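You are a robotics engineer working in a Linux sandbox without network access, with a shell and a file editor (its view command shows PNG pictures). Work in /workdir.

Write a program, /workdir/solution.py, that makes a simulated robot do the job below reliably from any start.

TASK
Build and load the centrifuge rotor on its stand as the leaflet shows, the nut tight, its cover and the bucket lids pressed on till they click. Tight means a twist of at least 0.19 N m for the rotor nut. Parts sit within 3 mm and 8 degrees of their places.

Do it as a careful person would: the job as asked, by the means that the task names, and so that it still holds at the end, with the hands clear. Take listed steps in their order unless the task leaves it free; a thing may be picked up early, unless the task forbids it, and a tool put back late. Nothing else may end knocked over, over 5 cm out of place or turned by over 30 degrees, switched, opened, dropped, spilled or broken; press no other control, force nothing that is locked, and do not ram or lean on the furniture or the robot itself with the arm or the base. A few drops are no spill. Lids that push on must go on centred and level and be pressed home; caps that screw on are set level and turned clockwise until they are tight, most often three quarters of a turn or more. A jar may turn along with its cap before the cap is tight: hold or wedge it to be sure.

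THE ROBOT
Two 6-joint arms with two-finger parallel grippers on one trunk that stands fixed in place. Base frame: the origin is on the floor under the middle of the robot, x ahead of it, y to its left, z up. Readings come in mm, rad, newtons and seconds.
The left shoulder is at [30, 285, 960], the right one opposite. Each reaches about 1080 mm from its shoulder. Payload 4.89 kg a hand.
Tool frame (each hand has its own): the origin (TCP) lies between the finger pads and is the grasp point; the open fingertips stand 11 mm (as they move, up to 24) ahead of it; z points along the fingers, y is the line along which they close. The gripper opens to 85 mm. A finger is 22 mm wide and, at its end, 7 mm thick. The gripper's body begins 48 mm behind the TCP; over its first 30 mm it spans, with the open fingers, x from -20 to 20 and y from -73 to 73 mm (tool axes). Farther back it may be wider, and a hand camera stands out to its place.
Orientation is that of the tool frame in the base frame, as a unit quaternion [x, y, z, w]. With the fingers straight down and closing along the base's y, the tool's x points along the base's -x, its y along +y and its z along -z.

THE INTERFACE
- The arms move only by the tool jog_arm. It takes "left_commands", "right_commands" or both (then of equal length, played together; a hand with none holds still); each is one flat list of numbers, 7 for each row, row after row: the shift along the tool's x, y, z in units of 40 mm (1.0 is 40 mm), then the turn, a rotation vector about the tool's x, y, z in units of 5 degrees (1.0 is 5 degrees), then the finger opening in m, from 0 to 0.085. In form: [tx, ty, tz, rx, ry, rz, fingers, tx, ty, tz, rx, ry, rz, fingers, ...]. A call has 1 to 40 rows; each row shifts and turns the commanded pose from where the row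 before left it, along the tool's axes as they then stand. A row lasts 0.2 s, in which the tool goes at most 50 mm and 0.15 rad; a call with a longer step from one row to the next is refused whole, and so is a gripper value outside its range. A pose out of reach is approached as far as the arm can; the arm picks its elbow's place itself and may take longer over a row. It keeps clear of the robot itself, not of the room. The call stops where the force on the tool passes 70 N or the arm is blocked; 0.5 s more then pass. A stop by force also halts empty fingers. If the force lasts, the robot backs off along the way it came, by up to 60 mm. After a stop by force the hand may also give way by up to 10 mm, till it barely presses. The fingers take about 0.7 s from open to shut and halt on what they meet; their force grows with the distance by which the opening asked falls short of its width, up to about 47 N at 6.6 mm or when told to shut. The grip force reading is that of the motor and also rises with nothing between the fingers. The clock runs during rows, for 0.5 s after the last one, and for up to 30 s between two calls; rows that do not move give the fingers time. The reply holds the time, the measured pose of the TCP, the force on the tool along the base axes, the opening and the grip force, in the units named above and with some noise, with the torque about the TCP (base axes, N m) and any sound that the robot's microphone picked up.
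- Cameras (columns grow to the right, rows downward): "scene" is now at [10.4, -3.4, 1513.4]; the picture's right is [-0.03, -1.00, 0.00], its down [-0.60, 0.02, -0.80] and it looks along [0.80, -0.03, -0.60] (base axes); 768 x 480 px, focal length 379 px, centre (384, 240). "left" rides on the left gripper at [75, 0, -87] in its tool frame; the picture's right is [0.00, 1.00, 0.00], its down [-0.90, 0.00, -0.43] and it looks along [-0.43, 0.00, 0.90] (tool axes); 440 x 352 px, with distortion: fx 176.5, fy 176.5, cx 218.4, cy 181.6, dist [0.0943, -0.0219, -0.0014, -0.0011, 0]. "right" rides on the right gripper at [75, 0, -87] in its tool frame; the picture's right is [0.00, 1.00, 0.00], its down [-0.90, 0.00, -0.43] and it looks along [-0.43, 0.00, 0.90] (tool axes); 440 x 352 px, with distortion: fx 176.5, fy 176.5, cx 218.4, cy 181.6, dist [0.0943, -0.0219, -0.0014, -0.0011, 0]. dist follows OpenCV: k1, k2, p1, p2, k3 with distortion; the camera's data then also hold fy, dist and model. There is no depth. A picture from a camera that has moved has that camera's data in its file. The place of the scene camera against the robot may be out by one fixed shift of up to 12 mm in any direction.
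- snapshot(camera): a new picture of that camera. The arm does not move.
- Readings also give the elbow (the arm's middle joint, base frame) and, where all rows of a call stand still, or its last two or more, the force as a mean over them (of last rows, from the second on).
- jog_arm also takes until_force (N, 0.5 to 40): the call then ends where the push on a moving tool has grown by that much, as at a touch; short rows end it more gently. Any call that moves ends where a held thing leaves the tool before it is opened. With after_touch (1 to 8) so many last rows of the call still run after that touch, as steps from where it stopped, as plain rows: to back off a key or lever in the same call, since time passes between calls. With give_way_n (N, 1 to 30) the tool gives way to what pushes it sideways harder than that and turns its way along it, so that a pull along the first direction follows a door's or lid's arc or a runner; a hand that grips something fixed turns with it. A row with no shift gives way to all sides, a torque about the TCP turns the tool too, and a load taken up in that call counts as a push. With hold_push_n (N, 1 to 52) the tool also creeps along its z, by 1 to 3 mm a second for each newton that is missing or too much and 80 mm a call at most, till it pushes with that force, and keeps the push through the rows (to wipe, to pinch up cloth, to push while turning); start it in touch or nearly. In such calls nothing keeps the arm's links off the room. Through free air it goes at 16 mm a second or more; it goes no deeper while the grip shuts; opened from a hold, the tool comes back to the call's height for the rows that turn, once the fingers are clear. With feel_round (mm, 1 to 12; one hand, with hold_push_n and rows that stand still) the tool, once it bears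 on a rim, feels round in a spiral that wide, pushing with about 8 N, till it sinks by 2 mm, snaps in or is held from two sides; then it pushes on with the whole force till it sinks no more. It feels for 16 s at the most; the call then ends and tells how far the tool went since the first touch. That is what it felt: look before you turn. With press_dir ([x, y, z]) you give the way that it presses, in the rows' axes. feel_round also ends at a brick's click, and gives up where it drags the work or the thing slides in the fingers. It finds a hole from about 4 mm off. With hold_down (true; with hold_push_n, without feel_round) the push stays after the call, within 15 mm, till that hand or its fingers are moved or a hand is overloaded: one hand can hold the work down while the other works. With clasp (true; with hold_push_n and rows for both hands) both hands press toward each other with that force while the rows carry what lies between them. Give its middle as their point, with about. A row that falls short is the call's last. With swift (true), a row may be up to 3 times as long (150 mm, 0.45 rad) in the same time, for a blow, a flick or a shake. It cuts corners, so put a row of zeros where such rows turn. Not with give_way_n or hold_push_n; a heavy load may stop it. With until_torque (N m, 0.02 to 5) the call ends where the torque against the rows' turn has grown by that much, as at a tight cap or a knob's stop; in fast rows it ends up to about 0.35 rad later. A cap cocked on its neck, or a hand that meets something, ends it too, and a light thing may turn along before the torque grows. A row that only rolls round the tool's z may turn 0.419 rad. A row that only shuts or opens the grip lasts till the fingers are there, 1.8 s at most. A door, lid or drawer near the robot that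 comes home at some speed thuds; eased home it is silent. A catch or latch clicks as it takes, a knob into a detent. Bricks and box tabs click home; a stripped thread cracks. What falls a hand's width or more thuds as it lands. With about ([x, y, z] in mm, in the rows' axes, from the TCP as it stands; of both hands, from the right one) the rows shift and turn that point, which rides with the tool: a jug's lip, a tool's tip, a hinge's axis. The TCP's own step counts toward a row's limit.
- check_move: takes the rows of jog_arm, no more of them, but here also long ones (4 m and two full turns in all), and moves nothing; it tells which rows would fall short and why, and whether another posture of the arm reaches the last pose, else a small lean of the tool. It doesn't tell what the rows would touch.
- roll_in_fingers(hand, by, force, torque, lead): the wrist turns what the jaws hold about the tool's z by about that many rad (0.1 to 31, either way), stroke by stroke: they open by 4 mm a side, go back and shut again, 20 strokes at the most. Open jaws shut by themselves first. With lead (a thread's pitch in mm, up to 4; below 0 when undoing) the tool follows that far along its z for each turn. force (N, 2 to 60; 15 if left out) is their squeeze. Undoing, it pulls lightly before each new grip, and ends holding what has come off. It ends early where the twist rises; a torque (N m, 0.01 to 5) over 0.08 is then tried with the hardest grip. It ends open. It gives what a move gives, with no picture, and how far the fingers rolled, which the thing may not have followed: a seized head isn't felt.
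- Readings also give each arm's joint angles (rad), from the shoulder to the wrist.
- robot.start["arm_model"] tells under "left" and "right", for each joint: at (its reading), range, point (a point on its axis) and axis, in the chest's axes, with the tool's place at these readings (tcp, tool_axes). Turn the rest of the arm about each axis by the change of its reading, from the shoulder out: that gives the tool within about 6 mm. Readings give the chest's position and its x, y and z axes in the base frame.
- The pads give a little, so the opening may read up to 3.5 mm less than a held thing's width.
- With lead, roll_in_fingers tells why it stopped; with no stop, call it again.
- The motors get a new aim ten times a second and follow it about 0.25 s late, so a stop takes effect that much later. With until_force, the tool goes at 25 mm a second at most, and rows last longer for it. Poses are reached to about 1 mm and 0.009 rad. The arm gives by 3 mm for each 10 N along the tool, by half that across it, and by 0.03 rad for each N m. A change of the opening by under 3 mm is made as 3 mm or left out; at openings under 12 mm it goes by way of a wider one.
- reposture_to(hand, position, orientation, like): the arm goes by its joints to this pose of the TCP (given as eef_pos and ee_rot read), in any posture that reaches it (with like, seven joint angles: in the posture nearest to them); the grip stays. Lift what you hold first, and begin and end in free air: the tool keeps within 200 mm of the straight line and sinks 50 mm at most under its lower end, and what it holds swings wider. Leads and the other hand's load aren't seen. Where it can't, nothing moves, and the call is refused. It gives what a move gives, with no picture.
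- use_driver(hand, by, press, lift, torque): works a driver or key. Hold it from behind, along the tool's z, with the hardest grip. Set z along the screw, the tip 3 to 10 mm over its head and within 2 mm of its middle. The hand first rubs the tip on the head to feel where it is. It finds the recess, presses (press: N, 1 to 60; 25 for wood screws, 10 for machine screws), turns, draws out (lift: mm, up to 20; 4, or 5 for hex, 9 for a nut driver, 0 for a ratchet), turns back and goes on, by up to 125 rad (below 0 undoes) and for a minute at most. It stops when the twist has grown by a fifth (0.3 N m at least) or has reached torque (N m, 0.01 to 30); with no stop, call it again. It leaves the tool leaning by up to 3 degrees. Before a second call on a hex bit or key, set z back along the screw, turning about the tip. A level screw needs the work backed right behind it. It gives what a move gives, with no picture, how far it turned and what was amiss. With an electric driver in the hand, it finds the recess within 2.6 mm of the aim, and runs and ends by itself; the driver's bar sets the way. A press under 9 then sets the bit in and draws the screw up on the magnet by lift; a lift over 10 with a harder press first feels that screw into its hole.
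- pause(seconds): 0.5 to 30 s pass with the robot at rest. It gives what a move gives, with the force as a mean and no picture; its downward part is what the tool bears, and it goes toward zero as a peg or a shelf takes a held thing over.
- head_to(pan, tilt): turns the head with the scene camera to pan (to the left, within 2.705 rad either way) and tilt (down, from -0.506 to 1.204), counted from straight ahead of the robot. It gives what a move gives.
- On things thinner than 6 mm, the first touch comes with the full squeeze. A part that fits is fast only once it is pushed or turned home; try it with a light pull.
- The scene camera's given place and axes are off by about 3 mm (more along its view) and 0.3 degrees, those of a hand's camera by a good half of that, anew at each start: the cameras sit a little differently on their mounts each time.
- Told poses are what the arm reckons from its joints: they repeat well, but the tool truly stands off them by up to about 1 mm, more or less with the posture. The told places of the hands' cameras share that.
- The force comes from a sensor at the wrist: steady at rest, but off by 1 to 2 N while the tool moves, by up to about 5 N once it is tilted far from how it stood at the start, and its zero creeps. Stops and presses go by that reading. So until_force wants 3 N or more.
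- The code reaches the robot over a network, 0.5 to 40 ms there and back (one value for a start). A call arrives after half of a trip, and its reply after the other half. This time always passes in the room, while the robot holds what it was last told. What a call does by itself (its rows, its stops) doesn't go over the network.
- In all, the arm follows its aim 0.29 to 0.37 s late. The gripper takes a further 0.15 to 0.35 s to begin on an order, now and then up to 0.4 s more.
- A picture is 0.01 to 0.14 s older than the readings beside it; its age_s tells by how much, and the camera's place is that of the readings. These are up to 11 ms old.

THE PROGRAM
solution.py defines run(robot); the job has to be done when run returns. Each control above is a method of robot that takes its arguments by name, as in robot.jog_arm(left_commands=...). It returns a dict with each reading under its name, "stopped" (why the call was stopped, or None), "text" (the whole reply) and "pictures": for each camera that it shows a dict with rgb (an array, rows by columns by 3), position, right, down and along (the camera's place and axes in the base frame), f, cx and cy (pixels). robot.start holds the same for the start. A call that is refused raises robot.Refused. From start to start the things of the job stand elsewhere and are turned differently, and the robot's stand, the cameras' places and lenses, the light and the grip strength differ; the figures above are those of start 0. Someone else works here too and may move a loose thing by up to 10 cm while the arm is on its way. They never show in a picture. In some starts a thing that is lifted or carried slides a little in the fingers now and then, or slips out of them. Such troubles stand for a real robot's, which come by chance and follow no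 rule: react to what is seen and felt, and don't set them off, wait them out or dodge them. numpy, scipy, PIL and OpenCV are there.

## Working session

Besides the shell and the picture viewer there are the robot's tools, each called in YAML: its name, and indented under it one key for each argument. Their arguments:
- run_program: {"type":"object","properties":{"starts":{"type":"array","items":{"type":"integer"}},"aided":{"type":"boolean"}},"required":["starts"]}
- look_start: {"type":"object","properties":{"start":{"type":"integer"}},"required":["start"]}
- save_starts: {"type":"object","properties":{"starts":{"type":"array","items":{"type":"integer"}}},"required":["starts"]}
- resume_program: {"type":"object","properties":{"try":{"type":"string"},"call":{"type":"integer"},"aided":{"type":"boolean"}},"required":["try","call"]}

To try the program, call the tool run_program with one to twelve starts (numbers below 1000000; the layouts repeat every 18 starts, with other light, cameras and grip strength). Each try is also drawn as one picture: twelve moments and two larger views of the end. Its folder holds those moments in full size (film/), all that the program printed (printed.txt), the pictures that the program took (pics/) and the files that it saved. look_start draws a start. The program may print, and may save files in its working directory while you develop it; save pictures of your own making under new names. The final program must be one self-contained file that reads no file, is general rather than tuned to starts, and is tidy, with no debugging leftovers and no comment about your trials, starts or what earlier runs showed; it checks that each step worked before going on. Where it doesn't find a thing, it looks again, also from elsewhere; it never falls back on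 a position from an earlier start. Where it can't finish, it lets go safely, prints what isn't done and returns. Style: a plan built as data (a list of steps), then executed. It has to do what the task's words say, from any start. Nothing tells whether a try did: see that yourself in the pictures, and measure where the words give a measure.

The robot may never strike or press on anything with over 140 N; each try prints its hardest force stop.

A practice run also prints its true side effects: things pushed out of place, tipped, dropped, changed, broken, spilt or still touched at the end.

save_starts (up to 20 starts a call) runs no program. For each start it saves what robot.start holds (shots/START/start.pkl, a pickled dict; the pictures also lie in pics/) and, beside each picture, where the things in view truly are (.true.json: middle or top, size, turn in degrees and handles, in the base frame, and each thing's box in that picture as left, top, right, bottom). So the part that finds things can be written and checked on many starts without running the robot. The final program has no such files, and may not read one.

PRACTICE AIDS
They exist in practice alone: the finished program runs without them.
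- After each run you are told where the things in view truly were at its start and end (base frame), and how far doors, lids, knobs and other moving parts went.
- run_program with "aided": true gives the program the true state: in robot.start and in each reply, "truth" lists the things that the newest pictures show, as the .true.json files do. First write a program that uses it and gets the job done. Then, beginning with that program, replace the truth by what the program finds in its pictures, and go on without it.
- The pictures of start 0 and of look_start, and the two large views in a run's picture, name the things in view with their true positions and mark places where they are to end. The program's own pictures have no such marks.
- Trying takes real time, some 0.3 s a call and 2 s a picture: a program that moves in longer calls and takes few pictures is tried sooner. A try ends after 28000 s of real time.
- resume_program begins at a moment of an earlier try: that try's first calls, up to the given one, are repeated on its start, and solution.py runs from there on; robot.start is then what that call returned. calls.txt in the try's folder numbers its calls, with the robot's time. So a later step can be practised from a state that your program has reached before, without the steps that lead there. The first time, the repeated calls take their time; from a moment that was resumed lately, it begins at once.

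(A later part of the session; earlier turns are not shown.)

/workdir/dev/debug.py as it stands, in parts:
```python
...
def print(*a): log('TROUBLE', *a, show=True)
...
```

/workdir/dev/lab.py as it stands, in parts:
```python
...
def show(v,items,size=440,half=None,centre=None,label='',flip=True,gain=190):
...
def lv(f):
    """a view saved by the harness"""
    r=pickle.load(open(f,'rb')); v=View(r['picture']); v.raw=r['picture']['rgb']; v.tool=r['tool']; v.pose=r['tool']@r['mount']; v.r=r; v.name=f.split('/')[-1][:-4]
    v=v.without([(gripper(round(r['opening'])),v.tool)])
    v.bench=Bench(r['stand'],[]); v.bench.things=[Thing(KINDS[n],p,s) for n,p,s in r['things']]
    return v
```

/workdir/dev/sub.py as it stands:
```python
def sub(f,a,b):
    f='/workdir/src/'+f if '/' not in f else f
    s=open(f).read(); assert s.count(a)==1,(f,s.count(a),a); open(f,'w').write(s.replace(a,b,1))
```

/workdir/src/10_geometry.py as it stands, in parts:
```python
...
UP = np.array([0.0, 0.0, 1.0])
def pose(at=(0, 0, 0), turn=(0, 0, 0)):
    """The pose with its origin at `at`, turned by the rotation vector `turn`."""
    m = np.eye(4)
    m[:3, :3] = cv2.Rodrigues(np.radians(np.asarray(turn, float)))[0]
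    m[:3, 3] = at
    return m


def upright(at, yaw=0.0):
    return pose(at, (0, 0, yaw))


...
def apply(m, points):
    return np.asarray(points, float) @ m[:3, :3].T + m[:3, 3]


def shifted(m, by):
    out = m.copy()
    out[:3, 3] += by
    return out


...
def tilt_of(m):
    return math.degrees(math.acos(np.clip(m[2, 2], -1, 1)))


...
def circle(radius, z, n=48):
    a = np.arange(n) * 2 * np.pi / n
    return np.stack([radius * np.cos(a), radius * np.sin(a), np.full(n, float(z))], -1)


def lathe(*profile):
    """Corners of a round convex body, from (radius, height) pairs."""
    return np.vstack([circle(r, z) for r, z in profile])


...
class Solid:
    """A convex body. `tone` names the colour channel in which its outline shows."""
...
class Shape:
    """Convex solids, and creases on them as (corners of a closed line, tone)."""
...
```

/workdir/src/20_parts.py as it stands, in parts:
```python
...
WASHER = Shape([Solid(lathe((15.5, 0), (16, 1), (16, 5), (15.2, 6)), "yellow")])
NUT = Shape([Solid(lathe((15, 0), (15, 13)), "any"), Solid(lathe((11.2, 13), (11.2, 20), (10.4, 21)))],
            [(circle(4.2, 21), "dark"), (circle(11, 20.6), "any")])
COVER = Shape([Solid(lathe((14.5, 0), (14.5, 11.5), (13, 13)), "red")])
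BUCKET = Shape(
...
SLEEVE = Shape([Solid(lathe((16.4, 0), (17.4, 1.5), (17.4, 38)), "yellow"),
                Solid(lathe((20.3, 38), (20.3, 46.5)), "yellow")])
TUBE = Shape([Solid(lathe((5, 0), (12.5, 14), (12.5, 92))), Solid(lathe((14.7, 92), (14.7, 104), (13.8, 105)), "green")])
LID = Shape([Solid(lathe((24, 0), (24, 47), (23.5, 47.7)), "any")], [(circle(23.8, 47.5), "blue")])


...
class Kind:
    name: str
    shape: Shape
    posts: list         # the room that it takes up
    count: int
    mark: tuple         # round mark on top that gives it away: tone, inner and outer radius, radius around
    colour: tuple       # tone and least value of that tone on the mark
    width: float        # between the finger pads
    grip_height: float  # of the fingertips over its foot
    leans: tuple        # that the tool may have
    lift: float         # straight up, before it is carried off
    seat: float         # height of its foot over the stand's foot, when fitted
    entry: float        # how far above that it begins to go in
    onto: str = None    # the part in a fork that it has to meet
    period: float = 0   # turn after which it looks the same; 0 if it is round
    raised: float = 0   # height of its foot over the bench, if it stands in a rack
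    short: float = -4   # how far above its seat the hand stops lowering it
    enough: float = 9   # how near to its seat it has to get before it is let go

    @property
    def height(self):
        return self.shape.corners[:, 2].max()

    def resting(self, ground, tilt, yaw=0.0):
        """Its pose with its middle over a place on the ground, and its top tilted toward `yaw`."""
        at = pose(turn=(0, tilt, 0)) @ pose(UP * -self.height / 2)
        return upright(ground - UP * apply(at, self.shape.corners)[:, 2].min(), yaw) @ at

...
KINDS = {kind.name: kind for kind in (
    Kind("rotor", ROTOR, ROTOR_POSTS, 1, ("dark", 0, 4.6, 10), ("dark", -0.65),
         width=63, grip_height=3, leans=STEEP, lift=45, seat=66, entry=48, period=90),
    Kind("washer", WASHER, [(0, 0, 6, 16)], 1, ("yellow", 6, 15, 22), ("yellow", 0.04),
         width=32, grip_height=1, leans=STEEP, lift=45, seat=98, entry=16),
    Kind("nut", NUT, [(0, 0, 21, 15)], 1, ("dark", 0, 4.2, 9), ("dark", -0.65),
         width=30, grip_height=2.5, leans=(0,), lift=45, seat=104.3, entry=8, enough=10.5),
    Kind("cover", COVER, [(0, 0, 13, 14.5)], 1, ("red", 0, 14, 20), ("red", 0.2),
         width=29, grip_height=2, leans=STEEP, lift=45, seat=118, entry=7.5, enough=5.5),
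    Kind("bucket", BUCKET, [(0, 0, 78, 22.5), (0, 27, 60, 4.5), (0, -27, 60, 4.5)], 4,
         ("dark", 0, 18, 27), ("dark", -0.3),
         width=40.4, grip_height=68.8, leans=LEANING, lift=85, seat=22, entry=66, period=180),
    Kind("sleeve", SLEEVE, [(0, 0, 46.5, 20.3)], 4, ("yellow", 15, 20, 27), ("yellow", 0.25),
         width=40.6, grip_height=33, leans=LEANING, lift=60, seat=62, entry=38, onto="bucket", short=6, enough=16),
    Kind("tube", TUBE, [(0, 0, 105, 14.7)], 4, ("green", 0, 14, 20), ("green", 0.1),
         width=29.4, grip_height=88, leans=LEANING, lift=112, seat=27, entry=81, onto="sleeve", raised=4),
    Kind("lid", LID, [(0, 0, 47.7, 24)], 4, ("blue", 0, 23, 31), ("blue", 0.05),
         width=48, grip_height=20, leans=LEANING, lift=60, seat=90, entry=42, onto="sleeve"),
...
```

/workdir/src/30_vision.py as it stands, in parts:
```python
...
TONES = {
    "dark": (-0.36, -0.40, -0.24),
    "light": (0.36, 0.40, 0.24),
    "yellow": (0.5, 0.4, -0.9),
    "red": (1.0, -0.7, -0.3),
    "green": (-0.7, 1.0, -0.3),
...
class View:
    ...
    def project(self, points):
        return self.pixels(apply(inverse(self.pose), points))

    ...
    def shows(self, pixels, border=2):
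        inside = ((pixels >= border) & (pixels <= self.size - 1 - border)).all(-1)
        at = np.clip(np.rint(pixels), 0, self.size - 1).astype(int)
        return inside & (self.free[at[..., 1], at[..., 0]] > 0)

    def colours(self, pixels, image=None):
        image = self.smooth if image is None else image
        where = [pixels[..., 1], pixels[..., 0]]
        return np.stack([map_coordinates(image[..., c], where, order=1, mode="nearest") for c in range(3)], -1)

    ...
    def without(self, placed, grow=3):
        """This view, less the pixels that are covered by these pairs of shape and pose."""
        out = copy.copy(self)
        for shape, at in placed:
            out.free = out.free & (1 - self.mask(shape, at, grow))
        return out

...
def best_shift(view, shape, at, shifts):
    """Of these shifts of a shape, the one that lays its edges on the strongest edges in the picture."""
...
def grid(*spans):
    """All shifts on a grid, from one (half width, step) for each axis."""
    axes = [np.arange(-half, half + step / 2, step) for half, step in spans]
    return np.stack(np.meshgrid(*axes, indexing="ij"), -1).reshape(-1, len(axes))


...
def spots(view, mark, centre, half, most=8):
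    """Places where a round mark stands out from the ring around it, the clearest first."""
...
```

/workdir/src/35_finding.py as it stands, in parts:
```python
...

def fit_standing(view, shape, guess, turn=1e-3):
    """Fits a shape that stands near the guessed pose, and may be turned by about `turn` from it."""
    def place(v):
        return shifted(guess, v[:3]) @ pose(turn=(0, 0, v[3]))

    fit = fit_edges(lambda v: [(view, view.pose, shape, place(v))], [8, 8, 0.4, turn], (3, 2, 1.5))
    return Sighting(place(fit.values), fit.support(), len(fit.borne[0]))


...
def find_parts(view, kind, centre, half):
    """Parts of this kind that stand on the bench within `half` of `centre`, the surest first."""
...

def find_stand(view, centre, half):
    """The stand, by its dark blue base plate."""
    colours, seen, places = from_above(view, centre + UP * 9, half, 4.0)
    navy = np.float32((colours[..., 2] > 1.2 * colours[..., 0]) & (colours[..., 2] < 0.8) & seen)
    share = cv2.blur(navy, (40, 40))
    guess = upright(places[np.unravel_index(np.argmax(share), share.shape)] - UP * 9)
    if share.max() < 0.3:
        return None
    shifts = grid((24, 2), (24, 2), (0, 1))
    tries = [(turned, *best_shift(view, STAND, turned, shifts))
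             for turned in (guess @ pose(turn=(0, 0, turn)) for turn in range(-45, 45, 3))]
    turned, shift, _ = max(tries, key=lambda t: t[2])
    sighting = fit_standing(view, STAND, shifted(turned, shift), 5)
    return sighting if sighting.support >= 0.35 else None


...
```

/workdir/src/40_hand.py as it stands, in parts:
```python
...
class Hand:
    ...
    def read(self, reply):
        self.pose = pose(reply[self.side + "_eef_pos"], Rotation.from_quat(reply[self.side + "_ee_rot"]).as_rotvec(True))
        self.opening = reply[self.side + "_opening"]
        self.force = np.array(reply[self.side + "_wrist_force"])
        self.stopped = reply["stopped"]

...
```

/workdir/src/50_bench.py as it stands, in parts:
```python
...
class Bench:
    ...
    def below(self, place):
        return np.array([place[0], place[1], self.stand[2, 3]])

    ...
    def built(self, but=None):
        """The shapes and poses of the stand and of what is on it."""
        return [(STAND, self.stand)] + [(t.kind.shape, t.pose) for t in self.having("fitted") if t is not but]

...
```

```bash
cd /workdir && cat dev/build.py dev/debug.py dev/hooks.py dev/lab.py dev/v.py dev/lg.sh dev/sub.py; cat tmp/plan.py; cat tmp/exp.py; nproc; free -g
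```

```text
"""build.py final | build.py LAST [run_dir step]"""
import sys,glob,base64,pickle
src=''.join(open(f).read() for f in sorted(glob.glob('/workdir/src/*.py')))
if sys.argv[1]!='final':
    res=''
    if len(sys.argv)>2:
        raw=open(glob.glob('/workdir/runs/%s*/state%02d.pkl'%(sys.argv[2],int(sys.argv[3])))[0],'rb').read(); res=base64.b64encode(raw).decode()
        print('resume at call',pickle.loads(raw)['call'])
    src+='\nLAST=%s\nRESUME=%r\nHOOKS=%r\n'%(sys.argv[1],res,open('/workdir/dev/hooks.py').read()+(open('/workdir/tmp/exp.py').read() if 'exp' in sys.argv else ''))+open('/workdir/dev/debug.py').read()
compile(src,'solution.py','exec')
open('/workdir/solution.py','w').write(src)


# ---- development harness (never part of the final program)
import pickle, base64, traceback, re as _re, time as _time
np.set_printoptions(suppress=True, precision=2, linewidth=200)
_print = print
def print(*a): log('TROUBLE', *a, show=True)
_LOG = open('log.txt', 'w')
_S = dict(call=0, clock=0.0, truth={}, views=0)
def log(*a, show=False):
    t = '[%d %.0fs] ' % (_S['call'], _S['clock']) + ' '.join(('%.2f' % x) if isinstance(x, float) else str(x) for x in a)
    _LOG.write(t + '\n'); _LOG.flush()
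    if show: _print(t)
class _Robot:
    def __init__(s, r): s.r = r; s.start = r.start; s.Refused = r.Refused; s.last = None
    def __getattr__(s, name):
        f = getattr(s.r, name)
        def call(**k):
            rep = f(**k); _S['call'] += 1; s.last = rep
            _S['clock'] = rep.get('clock', _S['clock'])
            if rep.get('truth'): _S['truth'] = rep['truth']
            if name != 'snapshot':
                side = k.get('hand') or ('right' if 'right_commands' in k else 'left')
                opts = {a: (np.round(b, 2).tolist() if isinstance(b, (list, float)) else b) for a, b in k.items() if 'commands' not in a}
                n = len(k.get(side + '_commands', [])) // 7
                extra = [l for l in rep['text'].split('\n') if not _re.match(r'(clock|left_|right_|chest|head pan|truth|\w+ joints allow)', l) and l.strip()]
                log('   ', name, side[0], n, opts, np.array(rep[side + '_eef_pos']), 'F', np.array(rep[side + '_wrist_force']), 'T', np.array(rep[side + '_wrist_torque']),
                    'o', rep[side + '_opening'], '|', _re.sub(r'; the commanded pose now lies.*?got', '', ' '.join(extra))[:400])
            return rep
        return call
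def _wrap(cls, name, after):
    f = getattr(cls, name)
    def g(self, *a, **k):
        r = f(self, *a, **k); after(self, r, *a, **k); return r
    setattr(cls, name, g)
def _pose(m): return '%s yaw %.1f tilt %.1f' % (m[:3, 3], yaw_of(m), tilt_of(m))
_NAMES = {'rotor': 'centrifuge rotor', 'washer': 'clamp washer', 'nut': 'rotor nut', 'cover': 'nut cover', 'bucket': 'rotor bucket', 'sleeve': 'tube sleeve', 'tube': 'crude oil tube', 'lid': 'bucket lid'}
def _true(kind, at):
    ts = [t for t in _S['truth'] or [] if t['name'] == _NAMES[kind.name]]
    if not ts: return ''
    c = apply(at, [0, 0, kind.height / 2])
    t = min(ts, key=lambda t: norm(c - t['centre']))
    return 'true-est %s dyaw %.1f tilt %s' % (t['centre'] - c, wrap(t['yaw'] - yaw_of(at), kind.period) if kind.period else 0, t['tilt'])
exec(HOOKS)
def run(robot):
    robot = _Robot(robot)
    first = 0
    if RESUME:
        st = pickle.loads(base64.b64decode(RESUME)); first = st['step']; _S['call'] = st['call']
        job = _restore(robot, st)
        _S['job'] = job
    else:
        job = _S['job'] = Job(robot)
    try:
        if 'experiment' in globals():
            for h in job.hands: h.read(robot.start)
            return experiment(job, robot, *job.hands)
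        if not RESUME:
            job.get_ready()
            log('stand', _pose(job.bench.stand), [(t.kind.name, t.place[:2].round().tolist(), round(t.support, 2)) for t in job.bench.things])
        for k, step in list(enumerate(PLAN))[first:LAST]:
            pickle.dump({**_state(job), 'step': k}, open('state%02d.pkl' % k, 'wb'))
            log('STEP', k, step.part, step.fork)
            job.carry_out(step)
        pickle.dump({**_state(job), 'step': LAST}, open('state%02d.pkl' % LAST, 'wb'))
        log('END', show=True)
    except Exception as e:
        log('FAILED', k if 'k' in dir() else '', repr(e), show=True); log(traceback.format_exc())
def _state(job):
    return dict(stand=job.bench.stand, things=[{**vars(t), 'kind': t.kind.name} for t in job.bench.things],
                hands=[{k: v for k, v in vars(h).items() if k not in ('robot', 'load', 'clicks')} for h in job.hands],
                job={k: v for k, v in vars(job).items() if k not in ('robot', 'hands', 'bench', 'clicks')},
                bench={k: v for k, v in vars(job.bench).items() if k not in ('things', 'hands')}, call=_S['call'])
def _restore(robot, st):
    job = Job.__new__(Job); job.robot = robot; job.hands = []; job.clicks = []; job.lost_at = None; job.maybe_seated = False; vars(job).update(st['job'])
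    for d in st['hands']:
        h = Hand.__new__(Hand); vars(h).update(d); h.robot = robot; h.load = None; h.clicks = job.clicks
        h.mirror = np.array([1, 1 if h.side == 'left' else -1, 1]); job.hands.append(h)
    job.bench = Bench(st['stand'], job.hands); vars(job.bench).update(st['bench'])
    job.bench.things = [Thing(**{**t, 'kind': KINDS[t['kind']]}) for t in st['things']]
    return job
def _look(self, v):
    p = self.robot.last['pictures'][self.side]; job = _S['job']
    pickle.dump(dict(picture=dict(p), tool=self.pose, mount=self.mount, opening=self.opening, side=self.side, grip=self.load and self.load.grip,
                     load=self.load and self.load.thing.kind.name, truth=self.robot.last.get('truth'), stand=job.bench.stand,
                     things=[(t.kind.name, t.pose, t.state) for t in job.bench.things]), open('v%04d.pkl' % _S['call'], 'wb'))
    log('  look', self.side)
_wrap(Hand, 'look', _look)
def _move(g):
    return g and '%s %s at %s tilt %.0f: h%.0f l%.0f -> %s tilt %.0f h%.0f l%.0f merit %.1f' % (g.hand.side, g.thing.kind.name, g.thing.middle.round(), tilt_of(g.thing.pose),
        heading_of(g.taking), lean_of(g.taking), g.goal[:3, 3].round(), tilt_of(g.goal), heading_of(g.setting), lean_of(g.setting), g.merit)
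_wrap(Bench, 'next_move', lambda s, g, *a: log(' choose', _move(g)))
_wrap(Job, 'check_grip', lambda s, f, h, v, **k: log(' grip', (h.load.grip - inverse(h.load.hold.tool))[:3, 3], 'tilt %.1f' % (tilt_of(h.load.hold.tool @ h.load.grip)), 'sup', f.support, f.count, _true(h.load.thing.kind, h.pose @ h.load.grip)))
_wrap(Bench, 'sight', lambda s, r, v, f=None, *a: log(' sight', r[0], 'sup', r[1], 'rotor', [round(wrap(yaw_of(t.pose), 90), 1) for t in s.having('fitted', KINDS['rotor'])], f and (f.kind.name, f.place - s.stand[:3, 3], _true(f.kind, shifted(f.pose, r[0])))))
_wrap(Job, 'lower', lambda s, r, h, seat: log(' lowered', r, float(s.height_over(h, seat))))
_wrap(Bench, 'take_in', lambda s, r, *a, **k: log(' seen', [(t.kind.name, t.middle[:2].round(1).tolist(), round(tilt_of(t.pose)), round(t.support, 2), t.detail, _true(t.kind, t.pose)[9:]) for t in r]))
_wrap(Job, 'survey', lambda s, r: log(' SURVEY', [(t.kind.name, t.middle[:2].round().tolist(), round(tilt_of(t.pose)), round(t.support, 2)) for t in s.bench.having('loose')], 'missing', {k.name: s.bench.missing(k) for k in KINDS.values() if s.bench.missing(k)}))
def _result(s, r, step):
    seat = s.bench.seat(KINDS[step.part], step.fork)
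    ts = [t for t in _S['truth'] if t['name'] == _NAMES[step.part] and norm(seat[:2, 3] - t['centre'][:2]) < 20]
    log(' RESULT', step.part, step.fork, [(t['centre'][:2], t['foot_top_z'], t['yaw'], t['tilt']) for t in ts])
_wrap(Job, 'fit', _result)
import glob,pickle,sys
exec(''.join(open(f).read() for f in sorted(glob.glob('/workdir/src/*.py'))),globals())
np.set_printoptions(suppress=True,precision=2,linewidth=170)
def tile(ims,cols,out):
    h=max(i.shape[0] for i in ims);w=max(i.shape[1] for i in ims)
    ims=[cv2.copyMakeBorder(i,0,h-i.shape[0],0,w-i.shape[1],0) for i in ims]
    while len(ims)%cols: ims.append(ims[0]*0)
    cv2.imwrite(out,np.vstack([np.hstack(ims[i:i+cols]) for i in range(0,len(ims),cols)])[:,:,::-1])
def loadv(f):
    r=pickle.load(open(f,'rb')); v=View(list(r['pictures'].values())[0]); v.r=r
    if 'p' in r:
        v.tool=pose(r['p']); v.tool[:3,:3]=r['R']; v.opening=r['opening']
        if 'gripper' in globals(): v.free=1-v.mask(gripper(round(v.opening)),v.tool,3)
    return v
def show(v,items,size=440,half=None,centre=None,label='',flip=True,gain=190):
    pts=[edge_points(v,s,a) for s,a in items]
    allp=np.vstack([p[1] for p in pts]) if pts else np.zeros((0,2))
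    if centre is None: centre=(allp.min(0)+allp.max(0))/2 if len(allp) else v.centre
    if half is None: half=np.ptp(allp,axis=0).max()/2+8 if len(allp) else 200
    sc=size/2/half*(-1 if flip else 1)
    M=np.array([[sc,0,size/2-centre[0]*sc],[0,sc,size/2-centre[1]*sc]])
    src=v.rgb*gain; src=src+(1-v.free[...,None])*np.array([30,0,30])
    im=cv2.warpAffine(src.clip(0,255).astype(np.uint8),M,(size,size),flags=cv2.INTER_CUBIC)
    for P,px,n,t in pts:
        if not len(px): continue
        o,s=find_edges(v,px,n,t,1.5)
        for q,oo,ss in zip(px,o,s):
            cv2.circle(im,tuple(np.rint((M[:,:2]@q+M[:,2])*4).astype(int)),4,(0,255,0) if abs(oo)<.9 and ss>.015 else (255,0,0),-1,shift=2)
    cv2.putText(im,label,(4,14),0,0.45,(255,255,0),1)
    return im
def dimfit(make,d0,views,place,spread,spans=(2,1.5,1.5,1.5),start=None,dspread=2.0,verbose=True):
    """coordinate-free dims fit: make(dims)->Shape; place(x)->[(view,cam,at)]"""
    d=np.array(d0,float); x=np.zeros(len(spread)) if start is None else np.array(start,float); spread=np.array(spread,float)
    for span in spans:
        S=make(d); Sd=[make(d+0.1*e) for e in np.eye(len(d))]
        rows=[];ms=[];ws=[]
        L=place(x); Lx=[place(x+0.01*e) for e in np.eye(len(x))]
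        for i,(v,cam,at) in enumerate(L):
            v.pose=cam; P,px,n,t=edge_points(v,S,at,1.0)
            if not len(P): continue
            o,s=find_edges(v,px,n,t,span)
            J=[((v.pixels(apply(inverse(l[i][1])@l[i][2],P))-px)*n).sum(-1)/.01 for l in Lx]
            for S2 in Sd:
                P2,px2,n2,t2=edge_points(v,S2,at,0.5)
                dd=np.linalg.norm(P[:,None]-P2[None],axis=-1); k=dd.argmin(1)
                J.append(np.where(dd.min(1)<1.5,((px2[k]-px)*(n+n2[k])/2).sum(-1),0).clip(-.4,.4)/.1)
            rows.append(np.stack(J,-1));ms.append(-o);ws.append(np.clip((s-.008)/.04,0,1))
        J=np.vstack(rows);m=np.concatenate(ms);w0=np.concatenate(ws); ch=np.zeros(J.shape[1])
        pr=np.r_[spread,np.full(len(d),dspread)]
        for _ in range(6):
            w=w0/(1+((m+J@ch)/.6)**2)**2/.25
            ch=-np.linalg.solve(J.T@(J*w[:,None])+np.diag(pr**-2),J.T@(w*m)+np.r_[x,d-d0]/pr**2)
        x=x+ch[:len(x)];d=d+ch[len(x):]; r=m+J@ch; g=(abs(r)<.9)&(w0>.2)
    if verbose: print('dims',d,'x',x,'sup %.2f rms %.2f'%(g.mean(),np.sqrt((r[g]**2).mean())))
    return d,x
def fingercal(views,rot=(0,0,0)):
    keep=[v.free for v in views]
    for v in views: v.free=np.zeros_like(v.free); v.free[200:252]=1
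    f=fit_edges(lambda x:[(v,v.told@pose(x,rot),FINGERTIPS,v.tool) for v in views],[3,3,3],(6,4,3,2,1.5))
    for v,k in zip(views,keep): v.free=k
    return pose(f.values,rot),f
def loaddata(d):
    data,truth=pickle.load(open(d+'/data.pkl','rb')); V={}
    for k,r in data.items():
        v=View(list(r['pictures'].values())[0]); v.raw=list(r['pictures'].values())[0]['rgb']; v.name=k
        if 'p' in r:
            v.tool=pose(r['p']); v.tool[:3,:3]=r['R']; v.opening=r['opening']; v.free=1-v.mask(gripper(round(v.opening)),v.tool,3)
        V[k]=v
    return V,truth
NAMES={'rotor':'centrifuge rotor','washer':'clamp washer','nut':'rotor nut','cover':'nut cover','bucket':'rotor bucket','sleeve':'tube sleeve','tube':'crude oil tube','lid':'bucket lid'}
def remount(V,names):
    v=V[names[0]]; m0=inverse(v.tool)@v.told
    import copy
    w=copy.copy(v); w.free=np.zeros_like(v.free); w.free[200:252]=1; w.pose=m0
    sh,_=best_shift(w,FINGERTIPS,np.eye(4),grid((6,.75),(6,.75),(6,1.5)))
    m0=shifted(m0,-sh)
    f=fit_edges(lambda x:[(w,shifted(m0,x),FINGERTIPS,np.eye(4))],[3,3,3],(3,2,1.5))
    for k in names: V[k].pose=V[k].tool@shifted(m0,f.values)
    return f
def lv(f):
    """a view saved by the harness"""
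    r=pickle.load(open(f,'rb')); v=View(r['picture']); v.raw=r['picture']['rgb']; v.tool=r['tool']; v.pose=r['tool']@r['mount']; v.r=r; v.name=f.split('/')[-1][:-4]
    v=v.without([(gripper(round(r['opening'])),v.tool)])
    v.bench=Bench(r['stand'],[]); v.bench.things=[Thing(KINDS[n],p,s) for n,p,s in r['things']]
    return v
"""v.py run cols scale calls... : raw pictures (flipped) of saved views"""
import sys; sys.path.insert(0,'/workdir/dev')
from lab import *
d=glob.glob('/workdir/runs/%s*'%sys.argv[1])[0]; ims=[]
for c in sys.argv[4:]:
    crop=c.endswith('c'); c=int(c.rstrip('c'))
    v=lv(d+'/v%04d.pkl'%c); im=np.ascontiguousarray(v.raw[::-1,::-1]); sc=float(sys.argv[3])
    if crop: im=im[60:236,110:330]; sc*=2
    im=cv2.resize(im,None,fx=sc,fy=sc,interpolation=cv2.INTER_CUBIC); cv2.putText(im,v.name,(4,14),0,0.45,(255,255,0),1); ims.append(im)
tile(ims,int(sys.argv[2]),'/workdir/tmp/a.png')
#!/bin/bash
# lg.sh run [from-step [to-step]] : the log without free-air moves
f=$(ls -d /workdir/runs/$1*|head -1)/log.txt
awk -v a="${2:-0}" -v b="${3:-99}" '/\] STEP /{s=$4} s!=""&&s>=a&&s<=b' $f | grep -v '^ \|Traceback\|  look \| seen \|jog_arm . [0-9]* {} .*| *$' | sed 's/array//g; s/true-est/te/; s/np.float64//g; s/stopped in row \([0-9]*\) ([a-z]* hand): the force on the tool changed by as much as was asked/touch@\1/g; s/ T \[[^]]*\]//; s/, .press_dir.: \[[^]]*\]//; s/  */ /g' | cut -c1-${W:-190}
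def sub(f,a,b):
    f='/workdir/src/'+f if '/' not in f else f
    s=open(f).read(); assert s.count(a)==1,(f,s.count(a),a); open(f,'w').write(s.replace(a,b,1))
import sys,time,json; sys.path.insert(0,'dev')
from lab import *
class Rb: pass
def layout(k):
    r=pickle.load(open('shots/%d/start.pkl'%k,'rb')); rb=Rb(); rb.start=r
    hands=[Hand(rb,'left',[]),Hand(rb,'right',[])]
    B=Bench(upright((820,50,900)),hands); seen=set()
    for cam in ('scene','left','right'):
        for t in json.load(open('shots/%d/pics/000_%s.true.json'%(k,cam)))['things']:
            n=[a for a,b in NAMES.items() if b==t['name']]
            if not n or tuple(t['centre']) in seen: continue
            seen.add(tuple(t['centre']))
            B.things.append(Thing(KINDS[n[0]],upright([*t['centre'][:2],t['foot_top_z'][0]],t['yaw'])))
    return B
def desc(g): return g and '%s%s l%d h%d>%s l%d h%d(%d)'%(g.thing.kind.name[0],g.hand.side[0].upper(),lean_of(g.taking)+.5,heading_of(g.taking),'' if g.goal[2,3]>921 and tilt_of(g.goal)<1 else 'ASIDE%s t%d'%(g.goal[:2,3].round(),tilt_of(g.goal)),lean_of(g.setting)+.5,heading_of(g.setting),g.merit)
if __name__=='__main__':
  for k in map(int,sys.argv[1:]):
    B=layout(k); out=[];t0=time.time()
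    for st in PLAN:
        kind=st.kind; seat=B.seat(kind,st.fork)
        if not B.having('loose',kind): out.append(st.part[0]+'?'); B.things.append(Thing(kind,seat,'fitted')); continue
        g=B.next_move(kind,seat); out.append(desc(g)); t=g.thing
        t.pose=seat;t.state='fitted'
    print(k,' '.join(map(str,out)),round(time.time()-t0))

def experiment(job, robot, L, R):
    B = job.bench
    plain = Job.find_again
    def find_again(s, hand, thing):
        if thing.stands: return plain(s, hand, thing)
        hand.look()
        x = min((x for x in _S['truth'] if x['name'] == _NAMES[thing.kind.name]), key=lambda x: norm(thing.middle - x['centre']), default=None)
        if x is None or norm(thing.middle - x['centre']) > 40: return log('no truth')
        log('truth', x, thing.middle)
        thing.pose = shifted(thing.pose, (x['centre'] - thing.middle) * [1, 1, 0])
    Job.find_again = find_again
    def tip(thing, inverted, yaws=range(0, 360, 45)):
        kind = thing.kind; spots = B.free_spots(thing); posts = B.posts(but=thing)
        goals = [kind.resting(s, 180) for s in spots] if inverted else [kind.lying(s, y) for s in spots for y in yaws]
        goals = [g for g in goals if clearance(apply(g, kind.shape.surface), posts) > 20]
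        move = best(B.moves(thing, all_holds(kind), goals)); log('TIP', _move(move))
        if move:
            job.take(move, False); job.put_down(move.hand, move.goal, move.setting); move.hand.look()
    def photos(thing, headings):
        for h in headings:
            c = list(B.viewpoints(thing, thing.middle, [h], (0, 12, 25)))
            if c:
                _, hand, tool = max(c, key=lambda c: c[0]); hand.asked = OPEN; job.travel(hand, tool); hand.look()
        log('POSE', thing.kind.name, thing.pose.round(3).tolist())
    for name, n, inv in (('nut', 0, 1), ('cover', 0, 1), ('lid', 0, 1), ('lid', 0, 0), ('sleeve', 0, 1), ('sleeve', 0, 0), ('bucket', 0, 1), ('bucket', 0, 0), ('tube', 0, 0)):
        try:
            things = sorted((t for t in B.having('loose', KINDS[name]) if t.stands), key=lambda t: norm(t.place - R.shoulder))
            thing = things[n]
            tip(thing, False); photos(thing, (-50, 40))
            if inv: tip(thing, True); photos(thing, (0,))
        except Trouble as e:
            log('TROUBLE', e)
            for h in job.hands:
                if h.load: h.load = None; h.set_fingers(OPEN)
    for hand in job.hands:
        for st in SURVEY[hand.side] + SEARCH[hand.side]:
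            hand.asked = OPEN; job.travel(hand, tool_pose(B.stand[:3, 3] + st[0], st[1], st[2])); hand.look()
2
               total        used        free      shared  buff/cache   available
Mem:               3           0           3           0           0           3
Swap:              0           0           0
```

```bash
cd /workdir && ls runs/022_start5 | tr '\n' ' ' | cut -c1-1500; python3 dev/v.py 022 4 1 40c 61c 76c 96c 113c 147c 184c 201c 217c 235c 237c 130c
```

```text
calls.txt film film.png log.txt pics printed.txt solution.py v0027.pkl v0033.pkl v0038.pkl v0040.pkl v0043.pkl v0046.pkl v0054.pkl v0059.pkl v0061.pkl v0063.pkl v0069.pkl v0074.pkl v0076.pkl v0079.pkl v0081.pkl v0083.pkl v0089.pkl v0094.pkl v0096.pkl v0098.pkl v0100.pkl v0106.pkl v0111.pkl v0113.pkl v0115.pkl v0121.pkl v0126.pkl v0129.pkl v0132.pkl v0134.pkl v0140.pkl v0145.pkl v0147.pkl v0149.pkl v0151.pkl v0153.pkl v0159.pkl v0164.pkl v0166.pkl v0168.pkl v0170.pkl v0177.pkl v0182.pkl v0184.pkl v0186.pkl v0188.pkl v0194.pkl v0199.pkl v0201.pkl v0203.pkl v0209.pkl v0215.pkl v0217.pkl v0219.pkl v0222.pkl v0228.pkl v0233.pkl v0235.pkl v0237.pkl v0239.pkl v0241.pkl v0243.pkl v0245.pkl v0247.pkl v0249.pkl v0251.pkl v0254.pkl v0256.pkl v0258.pkl v0260.pkl v0262.pkl v0264.pkl v0266.pkl v0268.pkl Traceback (most recent call last):
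  File "/workdir/dev/v.py", line 7, in <module>
    v=lv(d+'/v%04d.pkl'%c); im=np.ascontiguousarray(v.raw[::-1,::-1]); sc=float(sys.argv[3])
  File "/workdir/dev/lab.py", line 82, in lv
    r=pickle.load(open(f,'rb')); v=View(r['picture']); v.raw=r['picture']['rgb']; v.tool=r['tool']; v.pose=r['tool']@r['mount']; v.r=r; v.name=f.split('/')[-1][:-4]
                  ~~~~^^^^^^^^
FileNotFoundError: [Errno 2] No such file or directory: '/workdir/runs/022_start5/v0130.pkl'
```

View /workdir/tmp/a.png

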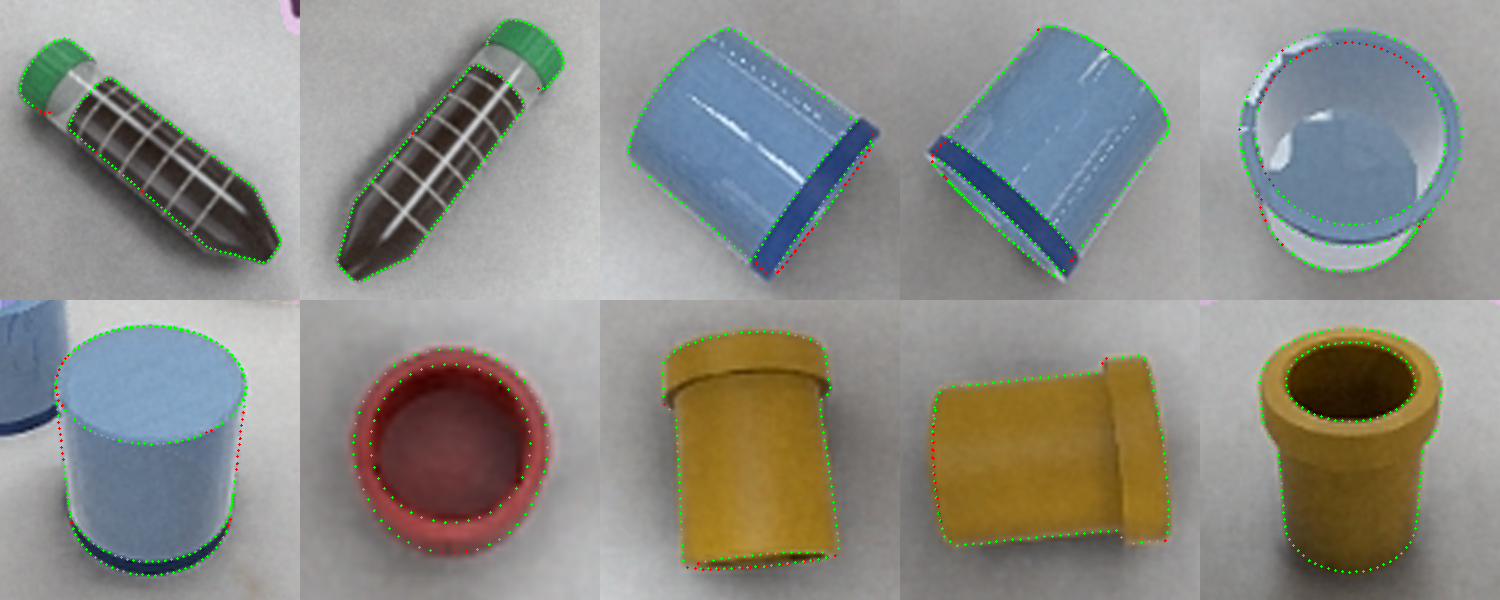

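```bash
cd /workdir && python3 dev/v.py 022 4 0.85 40c 43c 61c 76c 184c 186c 201c 217c 243 245 249 254
```

```text
(no output)
```

View /workdir/tmp/a.png

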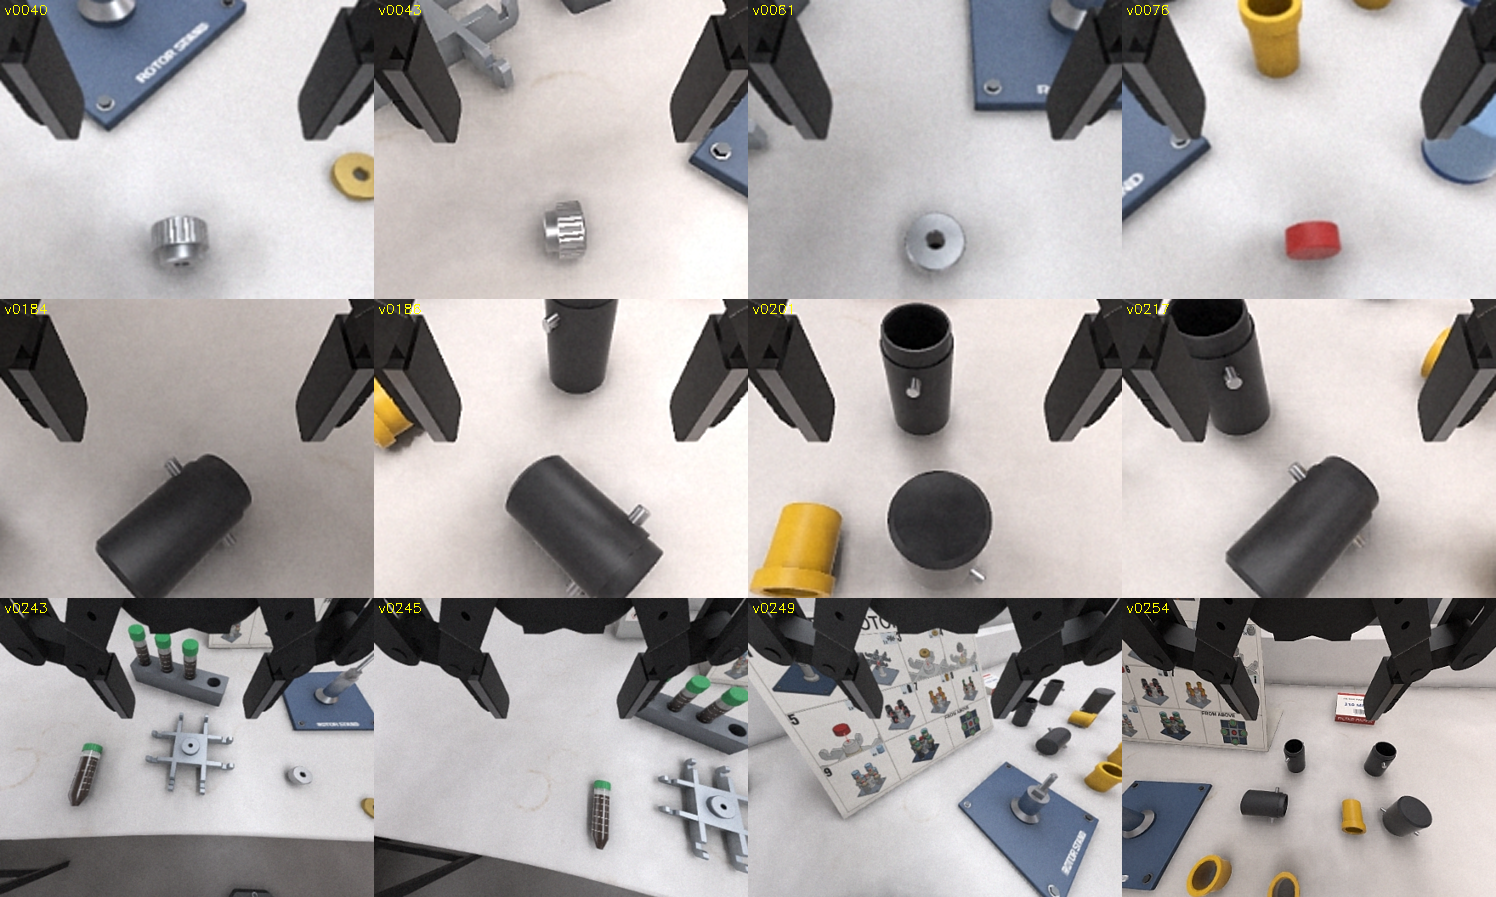

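```bash
cd /workdir && cp -r src old/src2 && grep -a "POSE\|TIP\|TROUBLE" runs/022_start5/log.txt | cut -c1-260; grep -a "POSE\|TIP" runs/021_start5/log.txt | cut -c1-260; ls runs; for d in runs/0*; do echo -n "$d $(ls $d/v*.pkl 2>/dev/null | wc -l); "; done
```

```text
[25 0s] TIP left nut at [671. 177. 909.] tilt 0: h-20 l46 -> [653. 147. 913.] tilt 90 h-45 l44 merit 26.9
[43 120s] POSE nut [[-0.0, -0.707, -0.707, 653.22], [0.0, -0.707, 0.707, 147.244], [-1.0, 0.0, 0.0, 913.249], [0.0, 0.0, 0.0, 1.0]]
[43 120s] TIP left nut at [646. 155. 913.] tilt 90: h-45 l48 -> [646. 155. 919.] tilt 180 h-20 l42 merit 20.8
[61 165s] POSE nut [[-1.0, 0.0, 0.0, 645.795], [0.0, 1.0, 0.0, 154.669], [-0.0, 0.0, -1.0, 919.249], [0.0, 0.0, 0.0, 1.0]]
[61 165s] TIP left cover at [627. -42. 905.] tilt 0: h20 l46 -> [650. -25. 913.] tilt 90 h-45 l44 merit 22.3
[79 216s] POSE cover [[-0.0, -0.707, -0.707, 649.86], [0.0, -0.707, 0.707, -24.927], [-1.0, 0.0, 0.0, 912.749], [0.0, 0.0, 0.0, 1.0]]
[79 216s] TIP right cover at [645. -20. 913.] tilt 90: h-45 l48 -> [645. -20. 911.] tilt 180 h20 l42 merit 24.5
[81 224s] TROUBLE there is no room for the fingers beside the cover
[81 224s] TIP right lid at [ 633. -203.  924.] tilt 0: h60 l30 -> [ 620. -510.  922.] tilt 90 h-0 l60 merit 22.8
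[98 272s] POSE lid [[0.0, 0.0, 1.0, 619.928], [0.0, 1.0, 0.0, -510.328], [-1.0, 0.0, 0.0, 922.249], [0.0, 0.0, 0.0, 1.0]]
[98 272s] TIP right lid at [ 644. -510.  922.] tilt 90: h-0 l32 -> [ 644. -510.  946.] tilt 180 h-10 l58 merit 28.3
[113 304s] POSE lid [[-1.0, 0.0, 0.0, 643.778], [0.0, 1.0, 0.0, -510.328], [-0.0, 0.0, -1.0, 945.949], [0.0, 0.0, 0.0, 1.0]]
[113 304s] TIP right lid at [ 614. -132.  922.] tilt 0: h30 l42 -> [ 628. -177.  922.] tilt 90 h45 l48 merit 27.7
[132 366s] POSE lid [[0.0, -0.707, 0.707, 627.975], [0.0, 0.707, 0.707, -177.194], [-1.0, 0.0, 0.0, 922.249], [0.0, 0.0, 0.0, 1.0]]
[132 366s] TIP right sleeve at [ 766. -394.  923.] tilt 0: h-0 l30 -> [ 698. -424.  916.] tilt 86 h-45 l56 merit 27.6
[149 408s] POSE sleeve [[0.049, 0.707, 0.705, 697.59], [-0.049, 0.707, -0.705, -424.141], [-0.998, 0.0, 0.07, 915.849], [0.0, 0.0, 0.0, 1.0]]
[149 408s] TIP None
[151 412s] POSE sleeve [[0.049, 0.707, 0.705, 697.59], [-0.049, 0.707, -0.705, -424.141], [-0.998, 0.0, 0.07, 915.849], [0.0, 0.0, 0.0, 1.0]]
[151 412s] TIP right sleeve at [ 762. -299.  922.] tilt 0: h-60 l58 -> [ 878. -336.  916.] tilt 86 h-0 l28 merit 22.4
[168 458s] POSE sleeve [[-0.07, -0.0, -0.998, 877.501], [0.0, -1.0, 0.0, -335.966], [-0.998, 0.0, 0.07, 915.849], [0.0, 0.0, 0.0, 1.0]]
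[168 458s] TIP right bucket at [ 859. -222.  938.] tilt 0: h10 l30 -> [ 854. -437.  921.] tilt 90 h-90 l60 merit 20.0
[186 505s] POSE bucket [[-0.0, 1.0, -0.0, 853.883], [-0.0, -0.0, -1.0, -436.965], [-1.0, 0.0, 0.0, 920.649], [0.0, 0.0, 0.0, 1.0]]
[186 505s] TIP right bucket at [ 854. -476.  921.] tilt 90: h90 l48 -> [ 854. -406.  976.] tilt 180 h-0 l42 merit 19.7
[201 544s] POSE bucket [[-1.0, 0.0, 0.0, 854.095], [0.0, 1.0, 0.0, -405.966], [-0.0, 0.0, -1.0, 976.249], [0.0, 0.0, 0.0, 1.0]]
[201 544s] TIP right bucket at [ 895. -110.  938.] tilt 0: h22 l42 -> [ 855. -122.  921.] tilt 90 h-90 l48 merit 22.5
[219 591s] POSE bucket [[-0.0, 1.0, -0.0, 854.838], [-0.0, -0.0, -1.0, -121.967], [-1.0, 0.0, 0.0, 920.649], [0.0, 0.0, 0.0, 1.0]]
[219 591s] TIP left tube at [840. 294. 955.] tilt 0: h20 l36 -> [594. 540. 910.] tilt 88 h-0 l52 merit 21.3
[237 645s] POSE tube [[0.035, 0.0, 0.999, 594.495], [0.0, 1.0, 0.0, 539.667], [-0.999, 0.0, 0.035, 910.253], [0.0, 0.0, 0.0, 1.0]]
[25 0s] TIP left nut at [671. 177. 909.] tilt 0: h-20 l46 -> [653. 147. 913.] tilt 90 h-45 l44 merit 26.9
[43 119s] POSE nut [[-0.0, -0.707, -0.707, 653.22], [0.0, -0.707, 0.707, 147.244], [-1.0, 0.0, 0.0, 913.249], [0.0, 0.0, 0.0, 1.0]]
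[43 119s] TIP left nut at [646. 155. 913.] tilt 90: h-45 l48 -> [646. 155. 919.] tilt 180 h-20 l42 merit 20.3
[59 163s] POSE nut [[-1.0, 0.0, 0.0, 645.795], [0.0, 1.0, 0.0, 154.669], [-0.0, 0.0, -1.0, 919.249], [0.0, 0.0, 0.0, 1.0]]
[59 163s] TIP left cover at [627. -42. 905.] tilt 0: h20 l46 -> [650. -25. 913.] tilt 90 h-45 l44 merit 22.3
[78 214s] POSE cover [[-0.0, -0.707, -0.707, 649.86], [0.0, -0.707, 0.707, -24.927], [-1.0, 0.0, 0.0, 912.749], [0.0, 0.0, 0.0, 1.0]]
[78 214s] TIP right cover at [645. -20. 913.] tilt 90: h-45 l48 -> [645. -20. 911.] tilt 180 h20 l42 merit 24.5
[93 249s] POSE cover [[-1.0, 0.0, 0.0, 645.264], [0.0, 1.0, 0.0, -20.33], [-0.0, 0.0, -1.0, 911.249], [0.0, 0.0, 0.0, 1.0]]
[93 249s] TIP right lid at [ 633. -203.  924.] tilt 0: h60 l30 -> [ 620. -510.  922.] tilt 90 h-0 l60 merit 22.8
[110 294s] POSE lid [[0.0, 0.0, 1.0, 619.928], [0.0, 1.0, 0.0, -510.328], [-1.0, 0.0, 0.0, 922.249], [0.0, 0.0, 0.0, 1.0]]
[110 294s] TIP right lid at [ 644. -510.  922.] tilt 90: h-0 l32 -> [ 644. -510.  946.] tilt 180 h-10 l58 merit 28.1
002_start1
003_start0
004_start0
005_start0
006_start13
006_start2
006_start7
007_start0
008_start0
009_start0
010_start0
011_start0
012_start0
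013_start0
014_start0
015_start0
016_start1
016_start2
016_start3
016_start4
016_start5
016_start6
017_start3
018_start3
019_start6
020_start5
021_start5
022_start5
runs/002_start1 0; runs/003_start0 0; runs/004_start0 0; runs/005_start0 0; runs/006_start13 0; runs/006_start2 0; runs/006_start7 0; runs/007_start0 11; runs/008_start0 28; runs/009_start0 5; runs/010_start0 11; runs/011_start0 13; runs/012_start0 3; runs/013_start0 28; runs/014_start0 18; runs/015_start0 32; runs/016_start1 29; runs/016_start2 12; runs/016_start3 33; runs/016_start4 22; runs/016_start5 93; runs/016_start6 29; runs/017_start3 5; runs/018_start3 51; runs/019_start6 50; runs/020_start5 0; runs/021_start5 24; runs/022_start5 74; 
```

```bash
cd /workdir && cat > tmp/e.py <<'EOF'
import sys; sys.path.insert(0,'dev')
from sub import sub
P='20_parts.py'
sub(P,'''NUT = Shape([Solid(lathe((15, 0), (15, 13)), "any"), Solid(lathe((11.2, 13), (11.2, 20), (10.4, 21)))],
            [(circle(4.2, 21), "dark"), (circle(11, 20.6), "any")])
COVER = Shape([Solid(lathe((14.5, 0), (14.5, 11.5), (13, 13)), "red")])''',
'''NUT = Shape([Solid(lathe((15, 0), (15, 13)), "any"), Solid(lathe((11.2, 13), (11.2, 20), (10.4, 21)))],
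            [(circle(4.2, 21), "dark"), (circle(11, 20.6), "any"), (circle(4.2, 0), "dark")])
COVER = Shape([Solid(lathe((14.5, 0), (14.5, 11.5), (13, 13)), "red")], [(circle(11.9, 0), "dark")])''')
sub(P,'''                Solid(lathe((20.3, 38), (20.3, 46.5)), "yellow")])''','''                Solid(lathe((20.3, 38), (20.3, 46.5)), "yellow")],
               [(circle(14.6, 46.5), "dark"), (circle(14.6, 0), "dark")])''')
sub(P,'''LID = Shape([Solid(lathe((24, 0), (24, 47), (23.5, 47.7)), "any")], [(circle(23.8, 47.5), "blue")])
''','''BARE_TUBE = Shape([Solid(lathe((4.6, 0), (12.8, 16), (12.8, 80.4)), "dark"), Solid(lathe((14.8, 94.8), (14.8, 104), (13.8, 105)), "green")])
LID = Shape([Solid(lathe((24, 0), (24, 47), (23.5, 47.7)), "any")],
            [(circle(23.8, 47.5), "blue"), (circle(24, 5.7), "any"), (circle(21, 0), "any")])
''')
sub(P,'''    width: float        # between''','''    patch: tuple        # that gives it away when it lies on its side: least value of that tone, radius, height
    width: float        # between''')
sub(P,'''("dark", 0, 4.6, 10), ("dark", -0.65),''','''("dark", 0, 4.6, 10), ("dark", -0.65), None,''')
sub(P,'''("yellow", 0.04),''','''("yellow", 0.04), None,''')
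sub(P,'''("dark", 0, 4.2, 9), ("dark", -0.65),''','''("dark", 0, 4.2, 9), ("dark", -0.65), (-0.9, 11, 10),''')
sub(P,'''("red", 0.2),''','''("red", 0.2), (0.2, 8, 6.5),''')
sub(P,'''("dark", -0.3),''','''("dark", -0.3), (-0.45, 22, 39),''')
sub(P,'''("yellow", 0.25),''','''("yellow", 0.25), (0.2, 17, 23),''')
sub(P,'''("green", 0.1),''','''("green", 0.1), (0.1, 8, 100),''')
sub(P,'''("blue", 0.05),''','''("blue", 0.05), (0.05, 22, 24),''')
sub(P,'''    def resting(self''','''    def seen_as(self, at):
        """The shape that shows of it at a pose. Of an upright tube only the cap is sure to show."""
        return BARE_TUBE if self.shape is TUBE and tilt_of(at) > 20 else self.shape

    def resting(self''')

F='35_finding.py'
sub(F,'''    count: int


def fit_standing(view, shape, guess, turn=1e-3):
    """Fits a shape that stands near the guessed pose, and may be turned by about `turn` from it."""
    def place(v):
        return shifted(guess, v[:3]) @ pose(turn=(0, 0, v[3]))
''','''    count: int

    @property
    def weight(self):
        """How far the share of fitting edge points stands out from chance."""
        return (self.support - 0.35) * math.sqrt(self.count)


def fit_resting(view, shape, guess, turn=1e-3):
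    """Fits a shape that rests near the guessed pose, and may be turned by about `turn` from it."""
    middle = apply(guess, shape.corners.mean(0))

    def place(v):
        return upright(middle + v[:3], v[3]) @ shifted(guess, -middle)
''')
s=open('src/'+F).read().replace('fit_standing','fit_resting'); open('src/'+F,'w').write(s)
sub(F,'''def find_stand(view''','''def find_inverted(view, kind, centre, half):
    """Parts of this kind that stand on their head."""
    for top in spots(view, kind.mark, centre + UP * kind.height, half, kind.count + 4):
        guess = pose(top, (0, 180, 0))
        if has_patch(view, kind, guess):
            shift, _ = best_shift(view, kind.seen_as(guess), guess, grid((8, 1), (8, 1), (0, 1)))
            yield fit_resting(view, kind.seen_as(guess), shifted(guess, shift))


def find_lying(view, kind, centre, half):
    """Parts of this kind that lie on their side."""
    least, radius, height = kind.patch
    lying = kind.lying(centre, 0)
    patch, shape = apply(lying, UP * height), kind.seen_as(lying)
    for spot in spots(view, (kind.colour[0], 0, radius, 2.2 * radius), patch, half, kind.count + 4):
        guesses = [upright(spot, yaw) @ shifted(lying, -patch) for yaw in np.arange(0, 360, 360 / (24 + kind.height // 5 * 2))]
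        if has_patch(view, kind, guesses[0]):
            tries = [best_shift(view, shape, guess, grid((8, 2), (8, 2), (0, 1))) for guess in guesses]
            first = max(range(len(tries)), key=lambda k: tries[k][1])
            for k in (first, first - len(tries) // 2):
                yield fit_resting(view, shape, shifted(guesses[k], tries[k][0]), 10)


def has_patch(view, kind, at):
    least, radius, height = kind.patch
    pixels = view.project(apply(at, UP * height) + circle(radius / 2, 0, 12))
    return view.shows(pixels, 1).all() and np.median(view.colours(pixels) @ TONES[kind.colour[0]]) > least


def find_fallen(view, kind, centre, half):
    sightings = [*find_inverted(view, kind, centre, half), *find_lying(view, kind, centre, half)] if kind.patch else []
    return [s for s in sightings if s.count >= 30 and s.support >= 0.5 and has_patch(view, kind, s.pose)]


def find_stand(view''')
EOF
python3 tmp/e.py && cat > tmp/fall.py <<'EOF'
import sys,time; sys.path.insert(0,'dev')
from lab import *
from multiprocessing import Pool
def one(f):
    v=lv(f); B=v.bench; t0=time.time(); view=v.without(B.built())
    c=B.below(v.tool[:3,3]); out=[]
    if v.r['load']: return f,0,[]
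    for kind in KINDS.values():
        for s in find_parts(view,kind,c,330)+find_fallen(view,kind,c,330):
            out.append((kind.name,s.pose,s.support,s.count,s.weight))
    return f,time.time()-t0,out
if __name__=='__main__':
    fs=sorted(glob.glob('runs/022*/v*.pkl'))+sorted(glob.glob('runs/021*/v*.pkl'))[-8:]
    with Pool(2) as p: R=p.map(one,fs)
    pickle.dump(R,open('tmp/fall.pkl','wb')); print(np.mean([r[1] for r in R if r[1]]))
EOF
export OMP_NUM_THREADS=1 OPENBLAS_NUM_THREADS=1; time python3 tmp/fall.py
```

```text
5.175972572271375
real	3m15.651s
user	5m50.516s
sys	0m5.719s
```

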